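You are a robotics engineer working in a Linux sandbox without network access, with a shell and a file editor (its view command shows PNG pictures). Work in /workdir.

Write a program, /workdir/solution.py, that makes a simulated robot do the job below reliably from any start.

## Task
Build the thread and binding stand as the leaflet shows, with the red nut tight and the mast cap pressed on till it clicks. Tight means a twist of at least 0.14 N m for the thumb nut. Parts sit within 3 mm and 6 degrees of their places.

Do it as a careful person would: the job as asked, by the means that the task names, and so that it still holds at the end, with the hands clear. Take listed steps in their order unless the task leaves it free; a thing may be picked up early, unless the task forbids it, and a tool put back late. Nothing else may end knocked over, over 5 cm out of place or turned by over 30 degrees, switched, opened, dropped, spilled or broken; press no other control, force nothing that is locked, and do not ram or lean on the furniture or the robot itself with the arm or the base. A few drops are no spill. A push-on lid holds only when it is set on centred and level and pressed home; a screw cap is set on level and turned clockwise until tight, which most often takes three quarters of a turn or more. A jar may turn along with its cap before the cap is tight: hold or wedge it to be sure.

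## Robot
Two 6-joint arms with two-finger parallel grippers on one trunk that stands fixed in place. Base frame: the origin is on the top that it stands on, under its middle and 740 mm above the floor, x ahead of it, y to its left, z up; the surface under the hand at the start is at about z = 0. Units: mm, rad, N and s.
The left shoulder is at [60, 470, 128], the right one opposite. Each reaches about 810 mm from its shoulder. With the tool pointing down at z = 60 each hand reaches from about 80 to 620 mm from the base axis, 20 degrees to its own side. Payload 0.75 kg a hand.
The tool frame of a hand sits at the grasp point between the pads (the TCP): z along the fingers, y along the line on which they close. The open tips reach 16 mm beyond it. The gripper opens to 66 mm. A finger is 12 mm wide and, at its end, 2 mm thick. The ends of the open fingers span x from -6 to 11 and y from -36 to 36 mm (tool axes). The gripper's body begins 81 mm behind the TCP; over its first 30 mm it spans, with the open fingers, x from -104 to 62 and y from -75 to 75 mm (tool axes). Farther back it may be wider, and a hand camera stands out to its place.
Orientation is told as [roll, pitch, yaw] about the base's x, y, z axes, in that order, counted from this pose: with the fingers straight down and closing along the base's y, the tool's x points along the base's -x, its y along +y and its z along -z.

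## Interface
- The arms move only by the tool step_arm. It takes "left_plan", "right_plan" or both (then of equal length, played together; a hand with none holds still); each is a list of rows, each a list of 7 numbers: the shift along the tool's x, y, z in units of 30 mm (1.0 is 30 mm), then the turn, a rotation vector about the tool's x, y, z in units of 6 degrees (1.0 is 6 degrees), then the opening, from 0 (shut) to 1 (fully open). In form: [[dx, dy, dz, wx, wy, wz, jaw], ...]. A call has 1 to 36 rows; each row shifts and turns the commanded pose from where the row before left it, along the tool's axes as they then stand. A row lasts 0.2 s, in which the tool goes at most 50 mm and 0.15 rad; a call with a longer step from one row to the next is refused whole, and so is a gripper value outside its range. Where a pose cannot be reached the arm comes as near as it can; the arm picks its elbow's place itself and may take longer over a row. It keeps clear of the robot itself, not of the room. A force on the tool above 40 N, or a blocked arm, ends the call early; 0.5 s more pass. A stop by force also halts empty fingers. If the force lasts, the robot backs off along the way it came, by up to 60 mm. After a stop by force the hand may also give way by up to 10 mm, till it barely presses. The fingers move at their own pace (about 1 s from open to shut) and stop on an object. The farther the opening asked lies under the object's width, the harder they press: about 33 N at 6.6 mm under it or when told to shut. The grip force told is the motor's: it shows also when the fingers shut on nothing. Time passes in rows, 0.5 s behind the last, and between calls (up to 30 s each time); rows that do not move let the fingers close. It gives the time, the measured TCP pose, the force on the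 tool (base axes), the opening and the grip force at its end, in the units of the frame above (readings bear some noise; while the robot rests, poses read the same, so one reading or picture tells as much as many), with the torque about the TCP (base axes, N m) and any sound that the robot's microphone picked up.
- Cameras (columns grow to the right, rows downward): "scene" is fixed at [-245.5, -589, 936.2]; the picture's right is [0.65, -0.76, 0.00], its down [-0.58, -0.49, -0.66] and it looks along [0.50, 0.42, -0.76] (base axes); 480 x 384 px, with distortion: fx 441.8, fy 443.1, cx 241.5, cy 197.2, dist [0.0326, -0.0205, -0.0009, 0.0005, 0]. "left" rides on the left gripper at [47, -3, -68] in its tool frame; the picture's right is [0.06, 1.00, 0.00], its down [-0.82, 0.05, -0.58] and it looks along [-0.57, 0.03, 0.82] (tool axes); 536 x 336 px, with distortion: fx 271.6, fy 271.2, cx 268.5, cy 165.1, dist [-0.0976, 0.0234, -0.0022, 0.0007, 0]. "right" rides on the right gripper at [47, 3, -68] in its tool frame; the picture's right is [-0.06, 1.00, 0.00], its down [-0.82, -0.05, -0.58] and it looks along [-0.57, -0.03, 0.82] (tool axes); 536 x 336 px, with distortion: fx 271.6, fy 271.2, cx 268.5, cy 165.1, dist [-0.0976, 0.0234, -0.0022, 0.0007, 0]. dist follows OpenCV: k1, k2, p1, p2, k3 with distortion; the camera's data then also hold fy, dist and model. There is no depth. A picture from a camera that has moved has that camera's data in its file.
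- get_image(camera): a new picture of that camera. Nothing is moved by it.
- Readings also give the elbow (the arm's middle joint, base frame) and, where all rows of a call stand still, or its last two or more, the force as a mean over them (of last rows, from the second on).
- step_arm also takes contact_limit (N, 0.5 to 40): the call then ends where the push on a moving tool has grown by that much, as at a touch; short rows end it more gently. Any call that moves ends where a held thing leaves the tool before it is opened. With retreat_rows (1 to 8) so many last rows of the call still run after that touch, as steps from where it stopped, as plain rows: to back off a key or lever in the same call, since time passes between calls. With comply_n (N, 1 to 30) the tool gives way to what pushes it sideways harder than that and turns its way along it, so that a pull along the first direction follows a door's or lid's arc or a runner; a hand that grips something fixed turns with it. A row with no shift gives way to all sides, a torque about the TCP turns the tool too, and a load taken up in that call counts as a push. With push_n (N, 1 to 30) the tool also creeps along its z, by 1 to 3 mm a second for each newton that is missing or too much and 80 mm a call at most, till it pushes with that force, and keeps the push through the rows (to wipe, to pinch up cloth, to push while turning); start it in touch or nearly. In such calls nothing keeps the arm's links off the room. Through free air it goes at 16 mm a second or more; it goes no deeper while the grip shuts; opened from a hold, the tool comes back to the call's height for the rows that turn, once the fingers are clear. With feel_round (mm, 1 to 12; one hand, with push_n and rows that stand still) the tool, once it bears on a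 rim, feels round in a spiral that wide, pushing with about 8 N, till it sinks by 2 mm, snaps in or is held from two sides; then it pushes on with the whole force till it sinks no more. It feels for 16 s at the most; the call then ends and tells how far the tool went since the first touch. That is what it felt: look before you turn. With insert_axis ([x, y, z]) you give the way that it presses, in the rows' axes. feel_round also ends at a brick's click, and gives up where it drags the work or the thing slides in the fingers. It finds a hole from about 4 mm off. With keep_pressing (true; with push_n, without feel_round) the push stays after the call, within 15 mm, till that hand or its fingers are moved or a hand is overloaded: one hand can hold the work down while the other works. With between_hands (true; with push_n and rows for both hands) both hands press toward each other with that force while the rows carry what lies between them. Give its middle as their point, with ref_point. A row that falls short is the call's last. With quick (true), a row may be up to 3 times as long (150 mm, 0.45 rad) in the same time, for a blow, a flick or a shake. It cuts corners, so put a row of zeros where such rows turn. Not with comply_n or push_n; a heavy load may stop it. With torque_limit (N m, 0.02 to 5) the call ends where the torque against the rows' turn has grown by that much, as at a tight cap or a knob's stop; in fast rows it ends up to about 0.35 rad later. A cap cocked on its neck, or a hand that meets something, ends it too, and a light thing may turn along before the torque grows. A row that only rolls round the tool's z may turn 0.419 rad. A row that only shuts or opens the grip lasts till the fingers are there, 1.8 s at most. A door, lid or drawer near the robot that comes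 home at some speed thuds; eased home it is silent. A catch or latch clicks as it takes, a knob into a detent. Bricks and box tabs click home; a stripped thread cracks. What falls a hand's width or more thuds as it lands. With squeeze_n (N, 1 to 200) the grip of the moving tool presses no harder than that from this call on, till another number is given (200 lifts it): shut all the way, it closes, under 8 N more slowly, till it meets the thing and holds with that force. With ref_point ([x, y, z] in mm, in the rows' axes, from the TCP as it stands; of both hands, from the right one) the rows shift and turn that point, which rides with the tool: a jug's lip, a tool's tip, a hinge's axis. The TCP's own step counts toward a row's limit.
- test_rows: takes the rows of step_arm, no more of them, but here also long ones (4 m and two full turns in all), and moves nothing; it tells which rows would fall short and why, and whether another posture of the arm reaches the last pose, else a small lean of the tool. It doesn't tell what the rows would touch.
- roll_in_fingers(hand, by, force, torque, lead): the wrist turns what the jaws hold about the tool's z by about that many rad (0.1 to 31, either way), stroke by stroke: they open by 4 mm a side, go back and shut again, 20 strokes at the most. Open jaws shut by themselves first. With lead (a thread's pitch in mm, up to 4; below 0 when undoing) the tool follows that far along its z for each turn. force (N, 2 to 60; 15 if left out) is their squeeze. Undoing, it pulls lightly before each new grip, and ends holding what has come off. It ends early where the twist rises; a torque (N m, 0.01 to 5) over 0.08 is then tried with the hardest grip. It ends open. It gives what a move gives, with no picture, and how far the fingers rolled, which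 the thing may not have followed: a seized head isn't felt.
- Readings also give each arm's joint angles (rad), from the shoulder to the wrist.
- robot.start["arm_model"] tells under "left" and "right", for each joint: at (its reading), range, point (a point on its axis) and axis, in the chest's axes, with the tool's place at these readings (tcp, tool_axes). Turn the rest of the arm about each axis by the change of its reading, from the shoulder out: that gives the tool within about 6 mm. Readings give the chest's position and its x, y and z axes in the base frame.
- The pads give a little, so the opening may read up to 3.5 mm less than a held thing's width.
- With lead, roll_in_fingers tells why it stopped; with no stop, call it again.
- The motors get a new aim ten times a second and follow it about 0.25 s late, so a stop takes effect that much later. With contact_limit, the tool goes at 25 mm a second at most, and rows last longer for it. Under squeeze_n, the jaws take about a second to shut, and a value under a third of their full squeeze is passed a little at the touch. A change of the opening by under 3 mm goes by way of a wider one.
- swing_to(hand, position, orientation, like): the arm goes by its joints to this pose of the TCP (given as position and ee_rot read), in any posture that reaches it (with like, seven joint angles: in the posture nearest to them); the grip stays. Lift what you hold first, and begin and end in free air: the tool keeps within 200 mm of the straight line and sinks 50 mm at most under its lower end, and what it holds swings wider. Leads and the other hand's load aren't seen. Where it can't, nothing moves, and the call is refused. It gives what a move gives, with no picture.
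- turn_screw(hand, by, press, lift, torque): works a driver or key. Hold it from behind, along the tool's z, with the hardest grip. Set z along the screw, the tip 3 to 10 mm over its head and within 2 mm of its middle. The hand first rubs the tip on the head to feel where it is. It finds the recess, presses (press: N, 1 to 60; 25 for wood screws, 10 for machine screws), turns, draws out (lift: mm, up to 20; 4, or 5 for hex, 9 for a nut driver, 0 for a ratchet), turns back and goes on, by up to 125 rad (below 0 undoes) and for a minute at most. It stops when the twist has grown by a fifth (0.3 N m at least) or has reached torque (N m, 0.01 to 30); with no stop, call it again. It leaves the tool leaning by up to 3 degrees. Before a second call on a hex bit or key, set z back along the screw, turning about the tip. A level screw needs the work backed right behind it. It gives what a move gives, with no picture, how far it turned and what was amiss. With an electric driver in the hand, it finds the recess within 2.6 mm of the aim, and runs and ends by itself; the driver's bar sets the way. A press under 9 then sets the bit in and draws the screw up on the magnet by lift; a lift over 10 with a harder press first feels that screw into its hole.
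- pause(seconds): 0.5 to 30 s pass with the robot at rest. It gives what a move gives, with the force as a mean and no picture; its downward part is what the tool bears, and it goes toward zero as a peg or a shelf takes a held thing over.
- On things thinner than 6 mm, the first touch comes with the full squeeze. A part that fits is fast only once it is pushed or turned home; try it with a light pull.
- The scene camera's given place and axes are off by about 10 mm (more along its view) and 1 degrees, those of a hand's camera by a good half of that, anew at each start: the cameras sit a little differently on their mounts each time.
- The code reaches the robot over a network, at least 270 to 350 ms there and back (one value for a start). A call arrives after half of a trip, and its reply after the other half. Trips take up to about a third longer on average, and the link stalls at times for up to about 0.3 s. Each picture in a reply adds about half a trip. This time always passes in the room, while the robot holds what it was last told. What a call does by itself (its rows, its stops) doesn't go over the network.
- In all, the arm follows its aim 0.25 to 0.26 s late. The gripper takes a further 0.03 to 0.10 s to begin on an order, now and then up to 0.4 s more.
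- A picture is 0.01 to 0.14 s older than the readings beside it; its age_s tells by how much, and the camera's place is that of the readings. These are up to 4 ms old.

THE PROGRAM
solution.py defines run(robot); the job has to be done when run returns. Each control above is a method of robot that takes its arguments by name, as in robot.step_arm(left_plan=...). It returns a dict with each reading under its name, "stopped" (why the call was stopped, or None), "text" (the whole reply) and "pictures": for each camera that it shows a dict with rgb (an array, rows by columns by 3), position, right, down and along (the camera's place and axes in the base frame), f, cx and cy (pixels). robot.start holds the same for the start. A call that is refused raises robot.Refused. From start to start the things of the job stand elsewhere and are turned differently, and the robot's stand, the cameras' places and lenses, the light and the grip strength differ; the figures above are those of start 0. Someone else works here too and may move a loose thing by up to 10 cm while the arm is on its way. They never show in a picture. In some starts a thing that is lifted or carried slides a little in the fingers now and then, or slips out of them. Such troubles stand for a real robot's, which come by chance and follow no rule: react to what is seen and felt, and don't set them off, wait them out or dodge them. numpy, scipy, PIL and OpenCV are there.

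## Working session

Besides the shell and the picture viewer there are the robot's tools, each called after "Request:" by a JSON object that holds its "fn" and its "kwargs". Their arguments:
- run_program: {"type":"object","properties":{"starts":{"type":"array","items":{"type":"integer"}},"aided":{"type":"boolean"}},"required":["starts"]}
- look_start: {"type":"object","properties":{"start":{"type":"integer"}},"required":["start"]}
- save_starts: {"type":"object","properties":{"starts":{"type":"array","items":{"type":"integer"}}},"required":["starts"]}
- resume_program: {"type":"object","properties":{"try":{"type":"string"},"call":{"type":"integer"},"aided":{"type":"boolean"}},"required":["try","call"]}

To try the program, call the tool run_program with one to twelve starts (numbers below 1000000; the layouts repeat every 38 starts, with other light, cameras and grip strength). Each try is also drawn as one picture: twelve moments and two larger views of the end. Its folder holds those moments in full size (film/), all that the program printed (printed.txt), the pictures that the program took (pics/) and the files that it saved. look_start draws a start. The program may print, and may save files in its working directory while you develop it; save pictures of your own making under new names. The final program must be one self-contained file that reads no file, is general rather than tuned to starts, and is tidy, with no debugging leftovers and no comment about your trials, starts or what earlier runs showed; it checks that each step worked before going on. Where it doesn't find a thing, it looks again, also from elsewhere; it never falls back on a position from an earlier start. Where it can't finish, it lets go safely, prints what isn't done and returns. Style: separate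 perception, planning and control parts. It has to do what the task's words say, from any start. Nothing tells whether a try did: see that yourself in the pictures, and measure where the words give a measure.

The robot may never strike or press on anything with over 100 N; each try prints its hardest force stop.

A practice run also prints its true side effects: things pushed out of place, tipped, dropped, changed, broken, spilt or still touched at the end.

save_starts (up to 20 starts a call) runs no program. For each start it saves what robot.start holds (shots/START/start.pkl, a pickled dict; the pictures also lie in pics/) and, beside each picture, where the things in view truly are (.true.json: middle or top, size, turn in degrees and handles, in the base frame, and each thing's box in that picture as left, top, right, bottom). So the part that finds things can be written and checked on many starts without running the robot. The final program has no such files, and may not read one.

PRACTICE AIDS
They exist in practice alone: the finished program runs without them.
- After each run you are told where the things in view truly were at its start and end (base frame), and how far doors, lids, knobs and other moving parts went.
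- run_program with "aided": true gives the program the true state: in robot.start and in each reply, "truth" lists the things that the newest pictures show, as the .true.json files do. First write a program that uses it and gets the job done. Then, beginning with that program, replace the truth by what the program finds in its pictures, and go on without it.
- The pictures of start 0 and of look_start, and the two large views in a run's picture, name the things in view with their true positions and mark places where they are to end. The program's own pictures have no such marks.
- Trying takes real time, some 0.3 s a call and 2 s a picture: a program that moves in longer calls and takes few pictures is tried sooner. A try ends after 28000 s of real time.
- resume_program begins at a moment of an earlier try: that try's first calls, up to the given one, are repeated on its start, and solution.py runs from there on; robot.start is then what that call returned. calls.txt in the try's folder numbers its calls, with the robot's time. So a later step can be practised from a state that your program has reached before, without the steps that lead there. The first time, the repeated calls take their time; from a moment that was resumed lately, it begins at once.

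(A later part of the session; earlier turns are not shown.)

```bash
cd /workdir && ls -la && wc -l src/*.py && cat mk.sh && cat exp/e7.py && cat exp/tools.py && cat dev/wrap.py && cat dev/lib.py
```

```text
total 172
drwxr-xr-x 11 agent agent  4096 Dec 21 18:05 .
drwxr-xr-x 22 root  root   4096 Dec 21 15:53 ..
drwxr-xr-x  2 agent agent  4096 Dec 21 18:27 __pycache__
-rw-r--r--  1 agent agent  2950 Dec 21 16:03 base.py
-rw-r--r--  1 agent agent   830 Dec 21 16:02 cam0.py
drwxr-xr-x  2 agent agent  4096 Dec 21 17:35 dev
drwxr-xr-x  2 agent agent  4096 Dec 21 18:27 exp
-rwxr-xr-x  1 agent agent   381 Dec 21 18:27 mk.sh
-rw-r--r--  1 agent agent   688 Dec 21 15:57 mont.py
drwxr-xr-x  2 agent agent  4096 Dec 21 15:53 pics
drwxr-xr-x 34 agent agent  4096 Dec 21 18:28 runs
drwxr-xr-x 40 agent agent  4096 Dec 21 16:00 shots
-rw-r--r--  1 agent agent 99455 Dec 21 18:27 solution.py
drwxr-xr-x  2 agent agent  4096 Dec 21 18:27 src
drwxr-xr-x  3 agent agent  4096 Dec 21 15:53 start0
-rw-r--r--  1 agent agent   570 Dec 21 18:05 t.py
-rw-r--r--  1 agent agent  1500 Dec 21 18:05 t2.py
-rw-r--r--  1 agent agent   920 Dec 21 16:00 tab.py
drwxr-xr-x  2 agent agent  4096 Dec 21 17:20 v
  162 src/10_basics.py
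  262 src/20_shapes.py
  216 src/30_camera.py
  172 src/35_world.py
  335 src/38_scene.py
   97 src/50_space.py
  155 src/55_grips.py
   40 src/58_views.py
  152 src/70_control.py
   53 src/80_survey.py
  202 src/85_skills.py
   51 src/90_job.py
 1897 total
#!/bin/bash
# mk.sh experiment until [run checkpoint]: builds solution.py for development
cd /workdir; cat src/[0-9]*.py dev/wrap.py exp/tools.py exp/$1.py > solution.py
echo "UNTIL=$2" >> solution.py
if [ -n "$3" ]; then echo "RESUME=('$3','$4')" >> solution.py; grep "CHECKPOINT $4 " runs/$3/trace.txt; else echo "RESUME=None" >> solution.py; fi
python -m py_compile solution.py
def run(robot):
    robot=Rec(robot)
    if RESUME: job=restore(*RESUME)
    else:
        job=Job(robot); survey(job.world,list(job.hands.values())); checkpoint(job,'0')
    while job.done<UNTIL:
        note('=====',job.done,STEPS[job.done].kind); job.mount(STEPS[job.done]); job.done+=1; checkpoint(job,str(job.done))
_follow=Hand.follow
def follow(self,postures,free=True,onward=False):
    q0=self.model.joints; b=self.bias.copy(); _follow(self,postures,free,onward); e=self.model.joints-postures[-1]
    d=self.pose[:3,3]-forward(self.model.shoulder,postures[-1])[:3,3]
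    pickle.dump((self.side,q0,np.array(postures),self.sense.copy(),b,self.model.load,e,free and (self.held.kind if self.held else 'none')),open('moves.pkl','ab'))
    note('   move',self.side,len(postures),'err',d,'F',self.reply[self.side+'_ft_force'],self.model.opening,*[l for l in self.reply['text'].split('\n') if 'sound' in l or 'heard' in l])
Hand.follow=follow
_look=Hand.look
def look(self):
    p,seen=_look(self); n=_REC[0].n
    cv2.imwrite('o_%03d.jpg'%n,show(p,2)); held=[(t.kind,t.local[:3,3],t.local[:2,2]*57) for t in self.world.things if t.place=='hand']
    note('   look',self.side,len(seen),'failed',[k for f,ok,k in p.fits if not ok and k[:3]!='new'],[k for f,ok,k in p.fits if ok and k[:3]=='new'],*(held[0] if held else ()))
    return p,seen
Hand.look=look
def overlay(pic,fits,k=2):
    im=cv2.resize(np.clip(pic.image,0,255).astype(np.uint8)[...,::-1],None,fx=k,fy=k,interpolation=cv2.INTER_CUBIC)
    for f,ok,label in fits:
        if not len(f.local): continue
        U=pic.project(to_world(f.frame,f.local))
        for u in U[::2]: cv2.circle(im,tuple(((u+.5)*k*16-8).astype(int)),12,(255,0,255) if ok else (0,0,255),-1,cv2.LINE_AA,4)
        cv2.putText(im,label,tuple((U.mean(0)*k+[8,-8]).astype(int)),0,.5,(255,0,0),1)
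    return im
def show(pic,k=1): return overlay(pic,[(f,ok,'%s %.2f %.0f'%(n,f.support,f.surprise)) for f,ok,n in pic.fits if ok or n[:3]!='new'],k)


# ---- development wrapper: logs calls, saves checkpoints, resumes ----
import pickle, sys, time, types, traceback
np.set_printoptions(precision=2, suppress=True, linewidth=200)
class _Un(pickle.Unpickler):
    def find_class(s, m, n): return globals()[n] if m == 'sol' else super().find_class(m, n)
    def persistent_load(s, k): return _REC[0] if k == 'robot' else SHAPES[k]
class _Pk(pickle.Pickler):
    def persistent_id(s, o):
        if isinstance(o, Rec): return 'robot'
        if isinstance(o, Shape): return next((k for k, v in SHAPES.items() if v is o), None)
_REC = [None]
class Rec:
    def __init__(s, robot, n=0):
        s.r, s.n, s.start, s.Refused = robot, n, robot.start, robot.Refused; _REC[0] = s
        s.f = open('calls.pkl', 'wb'); s.t = open('trace.txt', 'w'); s.put('start', {}, robot.start)
    def put(s, name, kw, r):
        pickle.dump((s.n, name, kw, r), s.f); s.f.flush()
    def __getattr__(s, name):
        def call(**kw):
            s.n += 1
            try: r = getattr(s.r, name)(**kw)
            except s.Refused as e: s.put(name, kw, {'refused': str(e)}); note('REFUSED', name, e); raise
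            s.put(name, kw, r); return r
        return call
def note(*a):
    r = _REC[0]; print(r.n, *[round(float(x), 3) if isinstance(x, (float, np.floating)) else x for x in a], file=r.t, flush=True)
def checkpoint(job, name):
    m = sys.modules.setdefault('sol', types.ModuleType('sol'))
    for k, v in list(globals().items()):
        if isinstance(v, type) and v.__module__ in (globals().get('__name__'), 'builtins', 'sol') and k[0] != '_' and v.__qualname__ == k:
            v.__module__ = 'sol'; setattr(m, k, v)
    _Pk(open('ck_%s.pkl' % name, 'wb')).dump((_REC[0].n, job)); note('CHECKPOINT', name, 'cpu', time.process_time())
def restore(run, name):
    n, job = _Un(open('/workdir/runs/%s/ck_%s.pkl' % (run, name), 'rb')).load()
    if _REC[0]: _REC[0].n = n
    return job
import glob,pickle,json,sys,time
sys.path.insert(0,'/workdir')
for f in sorted(glob.glob('/workdir/src/[0-9]*.py')): exec(compile(open(f).read(),f,'exec'))
from mont import mont
np.set_printoptions(precision=2,suppress=True,linewidth=200)
KIND={'spool pin':'pin','cone plate':'plate','foam ring':'foam','cone holder':'holder','blue thread cone':'blue cone','yellow thread cone':'yellow cone','felt brake ring':'felt','reel disc':'disc','small binding roll':'roll','brass collar':'collar','square mast':'mast','guide arm':'guide'}
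def truth(s): return [(KIND[t['name']],np.array([*t['centre'][:2],t['foot_top_z'][0]]),np.radians(t['yaw']+90)) for t in json.load(open(f'/workdir/shots/{s%38}/pics/000_scene.true.json'))['things']]
def load(run): return pickle.load(open(f'/workdir/runs/{run}/log.pkl','rb'))
def overlay(pic,fits,k=2):
    im=cv2.resize(np.clip(pic.image,0,255).astype(np.uint8)[...,::-1],None,fx=k,fy=k,interpolation=cv2.INTER_CUBIC)
    for c in cv2.findContours(pic.blocked,cv2.RETR_LIST,cv2.CHAIN_APPROX_NONE)[0]: cv2.polylines(im,[c*k],True,(0,200,0))
    for f,ok,label in fits:
        if not len(f.local): continue
        U=pic.project(to_world(f.frame,f.local))
        for u in U: cv2.circle(im,tuple(((u+.5)*k*16-8).astype(int)),9,(255,0,255) if ok else (0,0,255),-1,cv2.LINE_AA,4)
        cv2.putText(im,label,tuple((U.mean(0)*k+[8,-8]).astype(int)),0,.4,(255,0,0),1)
    return im
def pics_of(log):
    out=[]
    for r in log:
        if 'left_opening' in r and 'right_opening' in r: last=r
        for h,d in r['pictures'].items():
            if h!='scene': out.append(Picture(h,d,last[h+'_opening']))
    return out
def show(pic,k=1): return overlay(pic,[(f,ok,'%s %.2f %.0f'%(n,f.support,f.surprise)) for f,ok,n in pic.fits],k)
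def stream(path):
    f=open(path,'rb')
    while 1:
        try: yield pickle.load(f)
        except EOFError: return
def calls(run): return stream(f'/workdir/runs/{run}/calls.pkl')
```

```bash
cd /workdir && cat src/10_basics.py src/20_shapes.py
```

```text
import math
from collections import namedtuple
from contextlib import suppress

import cv2
import numpy as np
from scipy.sparse.csgraph import dijkstra
from scipy.spatial.distance import cdist
from scipy.spatial.transform import Rotation

# ======================================================================================
# Geometry and kinematics (mm and rad; poses are 4 x 4 matrices in the base frame)
# ======================================================================================

UP = np.array([0.0, 0.0, 1.0])
TOOL_DOWN = np.diag([-1.0, 1.0, -1.0])


def turn(vector):
    return cv2.Rodrigues(np.asarray(vector, float))[0]


def turn_vector(rotation):
    return Rotation.from_matrix(rotation).as_rotvec()


def about(axis, angle):
    """Rotation matrices about a coordinate axis (0, 1 or 2) for any array of angles."""
    angle = np.asarray(angle, float)
    i, j = (axis + 1) % 3, (axis + 2) % 3
    out = np.zeros(angle.shape + (3, 3))
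    out[..., axis, axis] = 1
    out[..., i, i] = out[..., j, j] = np.cos(angle)
    out[..., j, i] = np.sin(angle)
    out[..., i, j] = -out[..., j, i]
    return out


def pose(position=(0, 0, 0), rotation=np.eye(3)):
    position = np.asarray(position, float)
    out = np.zeros(np.broadcast_shapes(position.shape[:-1], rotation.shape[:-2]) + (4, 4))
    out[..., :3, :3], out[..., :3, 3], out[..., 3, 3] = rotation, position, 1
    return out


def inverse(frame):
    return np.linalg.inv(frame)


def shifted(frame, shift):
    out = frame.copy()
    out[..., :3, 3] += shift
    return out


def to_world(frame, points):
    return np.asarray(points, float) @ frame[:3, :3].T + frame[:3, 3]


def to_local(frame, points):
    return (points - frame[:3, 3]) @ frame[:3, :3]


def skew(v):
    return np.array([[0, -v[2], v[1]], [v[2], 0, -v[0]], [-v[1], v[0], 0]])


def norm(vectors):
    return np.linalg.norm(vectors, axis=-1)


def wrap(angle, period=2 * np.pi):
    return (angle + period / 2) % period - period / 2


def yaw_of(frame):
    return math.atan2(frame[1, 0] - frame[0, 1], frame[0, 0] + frame[1, 1])


def tilt_of(frame):
    return math.acos(np.clip(frame[2, 2], -1, 1))


def tool_rotation(heading, lean=0.0):
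    """Fingers down and closing across the heading; a positive lean points them forward."""
    return about(2, heading) @ about(1, -np.asarray(lean)) @ TOOL_DOWN


def blend(start, end, steps):
    """Poses along the straight line from start (left out) to end."""
    share = np.arange(1, steps + 1)[:, None] / steps
    vector = turn_vector(start[:3, :3].T @ end[:3, :3])
    return pose(start[:3, 3] + share * (end[:3, 3] - start[:3, 3]),
                start[:3, :3] @ Rotation.from_rotvec(share * vector).as_matrix())


def gap_between(start, end):
    """Distance and angle between two poses."""
    return norm(end[:3, 3] - start[:3, 3]), norm(turn_vector(start[:3, :3].T @ end[:3, :3]))


UPPER_ARM = np.array([59.55, 0.0, 300.0])
FOREARM = 300.0
HAND = 199.75
JOINT_LOW = np.array([-3.0, -1.75, 0.33, -2.9, 0.22, -2.95])
JOINT_HIGH = np.array([3.0, 1.17, 3.0, 2.9, 2.12, 2.95])
JOINT_AXES = (2, 1, 1, 2, 1, 2)


def link_frames(shoulder, joints):
    """Poses of the six links and of the TCP, for one posture or many."""
    joints = np.asarray(joints, float)
    offsets = (shoulder, (0, 0, 0), UPPER_ARM, (0, 0, FOREARM), (0, 0, 0), (0, 0, 0))
    frames = [np.eye(4)]
    for i, axis in enumerate(JOINT_AXES):
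        frames.append(frames[-1] @ pose(offsets[i], about(axis, joints[..., i])))
    frames.append(frames[-1] @ pose((0, 0, HAND)))
    return np.stack(frames[1:], axis=-3)


def forward(shoulder, joints):
    return link_frames(shoulder, joints)[..., 6, :, :]


def solve_joints(shoulder, tool):
    """Elbow-up joint angles for one tool pose or many; NaN where the arm is too short."""
    wrist = tool[..., :3, 3] - HAND * tool[..., :3, 2] - shoulder
    waist = np.arctan2(wrist[..., 1], wrist[..., 0])
    upper, crank = norm(UPPER_ARM), math.atan2(UPPER_ARM[0], UPPER_ARM[2])
    cosine = (norm(wrist) ** 2 - upper ** 2 - FOREARM ** 2) / (2 * upper * FOREARM)
    bend = np.arccos(np.where(np.abs(cosine) <= 1, cosine, np.nan))
    lift = (np.arctan2(norm(wrist[..., :2]), wrist[..., 2]) - crank
            - np.arctan2(FOREARM * np.sin(bend), upper + FOREARM * np.cos(bend)))
    rest = np.swapaxes(about(2, waist) @ about(1, lift + bend + crank), -1, -2) @ tool[..., :3, :3]
    return np.stack([waist, lift, bend + crank, np.arctan2(rest[..., 1, 2], rest[..., 0, 2]),
                     np.arccos(np.clip(rest[..., 2, 2], -1, 1)),
                     np.arctan2(rest[..., 2, 1], -rest[..., 2, 0])], axis=-1)


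def joint_room(joints):
    """How far postures stay inside the joint ranges; below zero outside or out of reach."""
    return np.nan_to_num(np.minimum(joints - JOINT_LOW, JOINT_HIGH - joints), nan=-1).min(axis=-1)


def joint_twists(frames):
    """Twist (shift of the origin, turn) of everything behind each joint, per rad: 6 x 6."""
    axes = np.array([frames[i, :3, axis] for i, axis in enumerate(JOINT_AXES)])
    return np.hstack([np.cross(frames[:6, :3, 3], axes), axes]).T


LINK_MASSES = ((1, 0.8, (42, 0, 214)), (2, 0.32, (0, 0, 105)), (3, 0.41, (0, 0, -50)),
               (4, 0.12, (0, 0, 45)), (5, 0.65, (-12, 0, 85)))


def gravity_torques(frames):
    """Torque of the arm's weight on each joint, in N m."""
    twists = joint_twists(frames)
    torques = np.zeros(6)
    for link, mass, centre in LINK_MASSES:
        rise = twists[2] + np.cross(twists[3:].T, to_world(frames[link], centre))[:, 2]
        torques[:link + 1] -= 9.81e-3 * mass * rise[:link + 1]
    return torques


# ======================================================================================
# Shapes of the parts (origin: middle of the underside, z up)
# ======================================================================================

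RIM, FLANK, LINE = range(3)


class Shape:
    """Edges that a camera can see, and the solid rounds and boxes that hide things."""

    def __init__(self):
        self.edges, self.styles, self.rounds, self.boxes = [], [], [], []

    def edge(self, style, start, end, arc=(0, 2 * np.pi), faint=False):
        """start and end are (x, y, z, radius); a faint edge shows only in silhouette."""
        self.edges.append([*start, *end])
        self.styles.append([style, *arc, faint])
        return self

    def rim(self, z, radius, x=0, y=0, **options):
        return self.edge(RIM, (x, y, z, radius), (x, y, z, radius), **options)

    def line(self, start, end, faint=False):
        return self.edge(LINE, (*start, 0), (*end, 0), faint=faint)

    def lathe(self, *profile, x=0, y=0, sharp=(), plain=()):
        """A turned body from (z, radius) points; sharp rims always show, plain ones never."""
        for i, (z, radius) in enumerate(profile):
            if i not in plain:
                self.rim(z, radius, x, y, faint=i not in sharp)
        for (z0, r0), (z1, r1) in zip(profile, profile[1:]):
            self.rounds.append([x, y, z0, r0, z1, r1])
            self.edge(FLANK, (x, y, z0, r0), (x, y, z1, r1))
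        return self

    def puck(self, height, radius, bevel):
        return self.lathe((0, radius - bevel), (bevel, radius), (height - bevel, radius),
                          (height, radius - bevel))

    def frame(self, z, half_x, half_y, x=0, y=0):
        corners = [(x + i * half_x, y + j * half_y, z) for i, j in ((-1, -1), (1, -1), (1, 1), (-1, 1))]
        for start, end in zip(corners, corners[1:] + corners[:1]):
            self.line(start, end)
        return self

    def box(self, z0, z1, half_x, half_y, x=0, y=0, foot=True):
        self.boxes.append([x - half_x, y - half_y, z0, x + half_x, y + half_y, z1])
        for z in (z1, z0)[:1 + foot]:
            self.frame(z, half_x, half_y, x, y)
        for i in (-half_x, half_x):
            for j in (-half_y, half_y):
                self.line((x + i, y + j, z0), (x + i, y + j, z1))
        return self

    def done(self):
        self.edges, self.styles = np.array(self.edges, float), np.array(self.styles, float)
        self.rounds = np.array(self.rounds, float).reshape(-1, 6)
        self.boxes = np.array(self.boxes, float).reshape(-1, 6)
        angles = np.linspace(0, 2 * np.pi, 24, endpoint=False)
        ring = np.c_[np.cos(angles), np.sin(angles), 0 * angles]
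        self.hulls = [np.vstack([ring * r0 + (x, y, z0), ring * r1 + (x, y, z1)])
                      for x, y, z0, r0, z1, r1 in self.rounds]
        self.hulls += [np.array([(x, y, z) for x in box[0::3] for y in box[1::3] for z in box[2::3]])
                       for box in self.boxes]
        points = np.vstack(self.hulls + [self.edges[:, :3], self.edges[:, 4:7]])
        self.low, self.high = points.min(axis=0), points.max(axis=0)
        self.centre = (self.low + self.high) / 2
        self.radius = norm(points - self.centre).max()
        return self

    def hides(self, points, eye, margin=0.12, span=(0.0, 1.0)):
        """Which points have a solid, shrunk by the margin, on their way to the eye."""
        way = eye - points
        way = np.where(np.abs(way) < 1e-9, 1e-9, way)
        x, y, z0, r0, z1, r1 = self.rounds.T[:, :, None]
        ends = np.stack([z0 + margin - points[:, 2], z1 - margin - points[:, 2]]) / way[:, 2]
        first, last = np.maximum(ends.min(axis=0), span[0]), np.minimum(ends.max(axis=0), span[1])
        slope = (r1 - r0) / (z1 - z0)
        dx, dy, radius = points[:, 0] - x, points[:, 1] - y, r0 - margin + slope * (points[:, 2] - z0)
        a = way[:, 0] ** 2 + way[:, 1] ** 2 - (slope * way[:, 2]) ** 2
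        b = dx * way[:, 0] + dy * way[:, 1] - radius * slope * way[:, 2]
        c = dx ** 2 + dy ** 2 - radius ** 2
        nearest = np.clip(-b / np.where(np.abs(a) < 1e-9, 1e-9, a), first, last)
        depth = np.minimum.reduce([a * t * t + 2 * b * t + c for t in (first, last, nearest)])
        ends = np.stack([self.boxes[:, None, :3] + margin - points,
                         self.boxes[:, None, 3:] - margin - points]) / way
        return (((depth < 0) & (first < last)).any(axis=0)
                | (np.maximum(ends.min(axis=0).max(axis=2), span[0])
                   < np.minimum(ends.max(axis=0).min(axis=2), span[1])).any(axis=0))

    def distance(self, points):
        """How far each point lies outside the solids."""
        x, y, z0, r0, z1, r1 = self.rounds.T[:, :, None]
        level = np.clip(points[:, 2], z0, z1)
        outside = np.hypot(points[:, 0] - x, points[:, 1] - y) - r0 - (r1 - r0) * (level - z0) / (z1 - z0)
        beyond = points - np.clip(points, self.boxes[:, None, :3], self.boxes[:, None, 3:])
        return np.vstack([np.hypot(np.maximum(outside, 0), points[:, 2] - level), norm(beyond)]).min(axis=0)

    def outline(self, eye, pitch):
        """Edge points seen from the eye, about pitch rad apart, and their directions."""
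        samples = [np.zeros((0, 3))]
        for i, (edge, (style, first, last, _)) in enumerate(zip(self.edges, self.styles)):
            sight = eye - (edge[:3] + edge[4:7]) / 2
            distance = math.sqrt(sight @ sight)
            if style == RIM:
                count = int(np.clip(edge[3] * (last - first) / distance / pitch, 4, 120))
                angles = first + (np.arange(count) + 0.5) / count * (last - first)
                samples.append(np.c_[np.full(count, i), np.zeros(count), angles])
                continue
            along = edge[4:7] - edge[:3]
            length = math.sqrt(max(along @ along - (along @ sight / distance) ** 2, 0))
            count = int(min(length / distance / pitch, 80))
            angles = [0.0]
            if style == FLANK:
                sight = eye - edge[:3]
                cosine = (edge[3] + (edge[7] - edge[3]) / along[2] * sight[2]) / (norm(sight[:2]) + 1e-9)
                angles = [math.atan2(sight[1], sight[0]) + side * math.acos(cosine)
                          for side in (-1, 1) if abs(cosine) < 0.95]
            for angle in angles if count > 1 else ():
                samples.append(np.c_[np.full(count - 1, i), np.arange(1, count) / count, np.full(count - 1, angle)])
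        index, share, angle = np.vstack(samples).T
        edges, styles = self.edges[index.astype(int)], self.styles[index.astype(int)]

        def point(share, angle):
            middle = edges[:, :4] + share[:, None] * (edges[:, 4:] - edges[:, :4])
            return middle[:, :3] + middle[:, 3:] * np.c_[np.cos(angle), np.sin(angle), 0 * angle]

        points, on_rim = point(share, angle), styles[:, 0] == RIM
        directions = point(share + 1e-3 * ~on_rim, angle + 1e-3 * on_rim) - points
        shown = ~self.hides(points, eye) & ~((styles[:, 3] > 0) & self.hides(points, eye, span=(-1.0, 0.0)))
        return points[shown], directions[shown] / norm(directions[shown])[:, None]


OUTER_PIN_Y, MAST_Y, INNER_PIN_Y, STUD_Y = 144.7, 82.7, 20.7, -122.4
BASE_TOP, PIN_SOCKET_TOP, MAST_SOCKET_TOP, BOSS_TOP, SHAFT_TOP, STUD_TOP = 15.0, 32.5, 43.0, 24.0, 85.0, 97.0
MAST_SHOULDER, MAST_LENGTH, PIN_LENGTH, RACK_FLOOR = 226.0, 246.0, 100.0, 6.0
RACK_PIN_YS = (-48.0, -96.0)
LEAFLET_LEAN = 0.545


def base_shape():
    shape, half_x, half_y = Shape(), 37.4, 177.2
    for z0, z1, radius in ((3.9, 14, 20.2), (14, BASE_TOP, 19.4)):
        shape.boxes += [[-half_x - radius, -half_y, z0, half_x + radius, half_y, z1],
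                        [-half_x, -half_y - radius, z0, half_x, half_y + radius, z1]]
        shape.rounds += [[i * half_x, j * half_y, z0, radius, z1, radius] for i in (-1, 1) for j in (-1, 1)]
    for z, radius in ((3.9, 20.2), (14, 20.2), (BASE_TOP, 19.4)):
        for k, (i, j) in enumerate(((1, 1), (-1, 1), (-1, -1), (1, -1))):
            shape.rim(z, radius, i * half_x, j * half_y, arc=(k * np.pi / 2, (k + 1) * np.pi / 2), faint=True)
        for i in (-1, 1):
            shape.line((i * (half_x + radius), -half_y, z), (i * (half_x + radius), half_y, z), faint=True)
            shape.line((-half_x, i * (half_y + radius), z), (half_x, i * (half_y + radius), z), faint=True)
    for y in (OUTER_PIN_Y, INNER_PIN_Y):
        shape.lathe((BASE_TOP, 11.8), (PIN_SOCKET_TOP, 11.8), y=y, plain=[0], sharp=[1])
        shape.rim(PIN_SOCKET_TOP, 4.1, y=y)
    shape.box(BASE_TOP, MAST_SOCKET_TOP, 10.9, 10.9, y=MAST_Y).frame(MAST_SOCKET_TOP, 6.4, 6.4, y=MAST_Y)
    for z0, z1, radius in ((BASE_TOP, BOSS_TOP, 14.8), (BOSS_TOP, SHAFT_TOP, 5), (SHAFT_TOP, STUD_TOP, 4)):
        shape.lathe((z0, radius), (z1, radius), y=STUD_Y, plain=[0], sharp=[1])
    return shape


def guide_shape():
    shape = Shape().box(0, 12, 9.8, 9.8).frame(12, 4.4, 4.4)
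    shape.boxes.append([-4.7, -62.1, 0, 4.7, 62.1, 12])
    for side in (-1, 1):
        shape.lathe((0, 8.5), (12, 8.5), y=side * 62.1, sharp=[0]).rim(12, 4.2, y=side * 62.1)
        for x in (-4.7, 4.7):
            for z in (0, 12):
                shape.line((x, side * 9.8, z), (x, side * 55, z), faint=True)
    return shape


def cone_shape():
    shape = Shape().lathe((10, 34), (102, 24.6), (108, 16), sharp=[0], plain=[2])
    return shape.lathe((108, 12), (120, 12), sharp=[0, 1]).rim(120, 9)


SHAPES = {kind: shape.done() for kind, shape in {
    "base": base_shape(),
    "rack": Shape().box(0, 31.4, 28.2, 45.9, y=-69.8).box(RACK_FLOOR, 38.4, 14.7, 14.7),
    "leaflet": Shape().box(0, 297, 1.5, 210, x=1.5),
    "arm foot": Shape().lathe((0, 110), (20, 110)).lathe((20, 62), (130, 62)).box(0, 60, 60, 45, x=-140),
    "post": Shape().lathe((0, 52), (70, 52), (130, 30)),
    "pin": Shape().lathe((0, 3.2), (0.8, 4), (PIN_LENGTH - 0.8, 4), (PIN_LENGTH, 3.2)),
    "plate": Shape().puck(2.9, 46, 0.3).lathe((2.9, 10.9), (15, 10.9), sharp=[0, 1]).rim(15, 4.25),
    "foam": Shape().puck(9, 28.9, 0.6).rim(9, 11.7),
    "holder": Shape().lathe((0, 15.3), (35, 13.1), (41, 11), sharp=[0, 2]).rim(41, 4.3),
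    "blue cone": cone_shape(),
    "yellow cone": cone_shape(),
    "felt": Shape().puck(8, 20, 0.9).rim(8, 5.3),
    "disc": Shape().puck(3.9, 65, 0.3).lathe((3.9, 17.9), (15, 17.9), plain=[0], sharp=[1]).rim(15, 5.2),
    "roll": Shape().puck(22, 48, 1.3).rim(22, 22.6).rim(22, 19.5),
    "collar": Shape().puck(12, 12, 0.9).rim(12, 5.3),
    "nut": Shape().lathe((0, 15.8), (14.8, 15.8), sharp=[0, 1]).rim(14.8, 3.9),
    "mast": Shape().box(0, MAST_SHOULDER, 6, 6).box(MAST_SHOULDER, MAST_LENGTH, 4, 4, foot=False),
    "guide": guide_shape(),
    "cap": Shape().lathe((0, 8.8), (11.6, 8.8), (14.7, 7.4), sharp=[0]),
}.items()}

# A finger, from the middle of the closed jaws (tool axes): the edges that the hand's camera
# sees, and the corners of its blade and root.
FINGER_EDGES = np.array([[(8.5, 1.15, 15.15), (16.1, 18.35, -23.3)], [(9.0, 0, 14.4), (-1.1, -0.1, 14.3)],
                         [(-0.7, -0.25, 16.0), (-18.3, 4.7, -32.5)]])
FINGER_HULLS = ([(9, 0, 15.5), (8.5, 1.3, 15.5), (-1, -0.2, 15.5), (20.5, 28, -45), (20, 5, -45),
                 (-30, 7.5, -62), (-30, 36, -62)],
                [(x, y, z) for x, z in ((19, -40), (26, -47), (26, -60), (-25, -62)) for y in (6.5, 42)])
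FULL_OPENING = 66.0
PAD = np.array([4.0, 0.0, 15.5])        # middle of the fingertips' ends, in the tool frame


def finger_places(points, opening):
    """The points of both fingers at an opening."""
    return [(np.asarray(points, float) + (0, opening / 2, 0)) * (1, side, 1) for side in (-1, 1)]


def jaws_shape(opening):
    shape = Shape()
    for start, end in np.vstack(finger_places(FINGER_EDGES, opening)):
        shape.line(start + 0.1 * (end - start), end - 0.1 * (end - start))
    return shape.done()


# Slices of a finger (z, x from, x to, y from, y to, balls) and balls (x, y, z, radius), in tool axes
FINGER_SLICES = ((13.5, -1.5, 9.5, 0, 3, 3), (8, -3.5, 10.5, 0.7, 5, 3), (1, -6, 12, 1.4, 8, 3),
                 (-9, -10, 13.5, 2.4, 12.5, 3), (-21, -14, 16, 3.6, 17.5, 3), (-36, -20, 19, 5, 24, 3),
                 (-54, -28, 26, 6, 38, 2), (-72, -28, 26, 6, 42, 2))
HAND_BALLS = np.array([(x, y, -98, 18) for x in (-14, 14) for y in (-36, -12, 12, 36)]
                      + [(0, 0, -130, 36), (0, 0, -165, 34), (0, 0, -200, 38), (48, 0, -80, 20),
                         (-48, 0, -112, 22), (-82, -7, -105, 23), (-82, 7, -105, 23)], float)
ARM_BALLS = ([(1, 0, 0, z, 50) for z in (60, 150, 240)] + [(2, 0, 0, z, 42) for z in range(0, 300, 50)])


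def finger_balls(opening):
    balls = np.array([(x, (y0 + y1 + opening) / 2, z, (y1 - y0) / 2) for z, x0, x1, y0, y1, count in FINGER_SLICES
                      for x in np.linspace(x0 + (y1 - y0) / 2, x1 - (y1 - y0) / 2, count)])
    return np.vstack([balls, balls * (1, -1, 1, 1)])


def arm_balls(frames, tool_balls):
    """Centres (postures, balls, 3) and radii of the balls that stand for an arm."""
    links = np.array([ball[0] for ball in ARM_BALLS] + [6] * len(tool_balls))
    balls = np.vstack([np.array(ARM_BALLS, float)[:, 1:], tool_balls])
    frames = frames.reshape(-1, 7, 4, 4)[:, links]
    return np.einsum("knij,nj->kni", frames[..., :3, :3], balls[:, :3]) + frames[..., :3, 3], balls[:, 3]


class Balls:
    """An arm as something that hides things."""

    def __init__(self, centres, radii):
        self.centres, self.radii = centres, radii
        self.centre = centres.mean(axis=0)
        self.radius = (norm(centres - self.centre) + radii).max()

    def hides(self, points, eye, margin=0.0):
        way, offsets = points - eye, self.centres - eye
        lengths = (way * way).sum(axis=1)[:, None]
        along = way @ offsets.T
        share = np.clip(along / lengths, 0, 1)
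        return ((offsets ** 2).sum(axis=1) - 2 * share * along + share ** 2 * lengths < (self.radii - 3 * margin) ** 2).any(axis=1)
```

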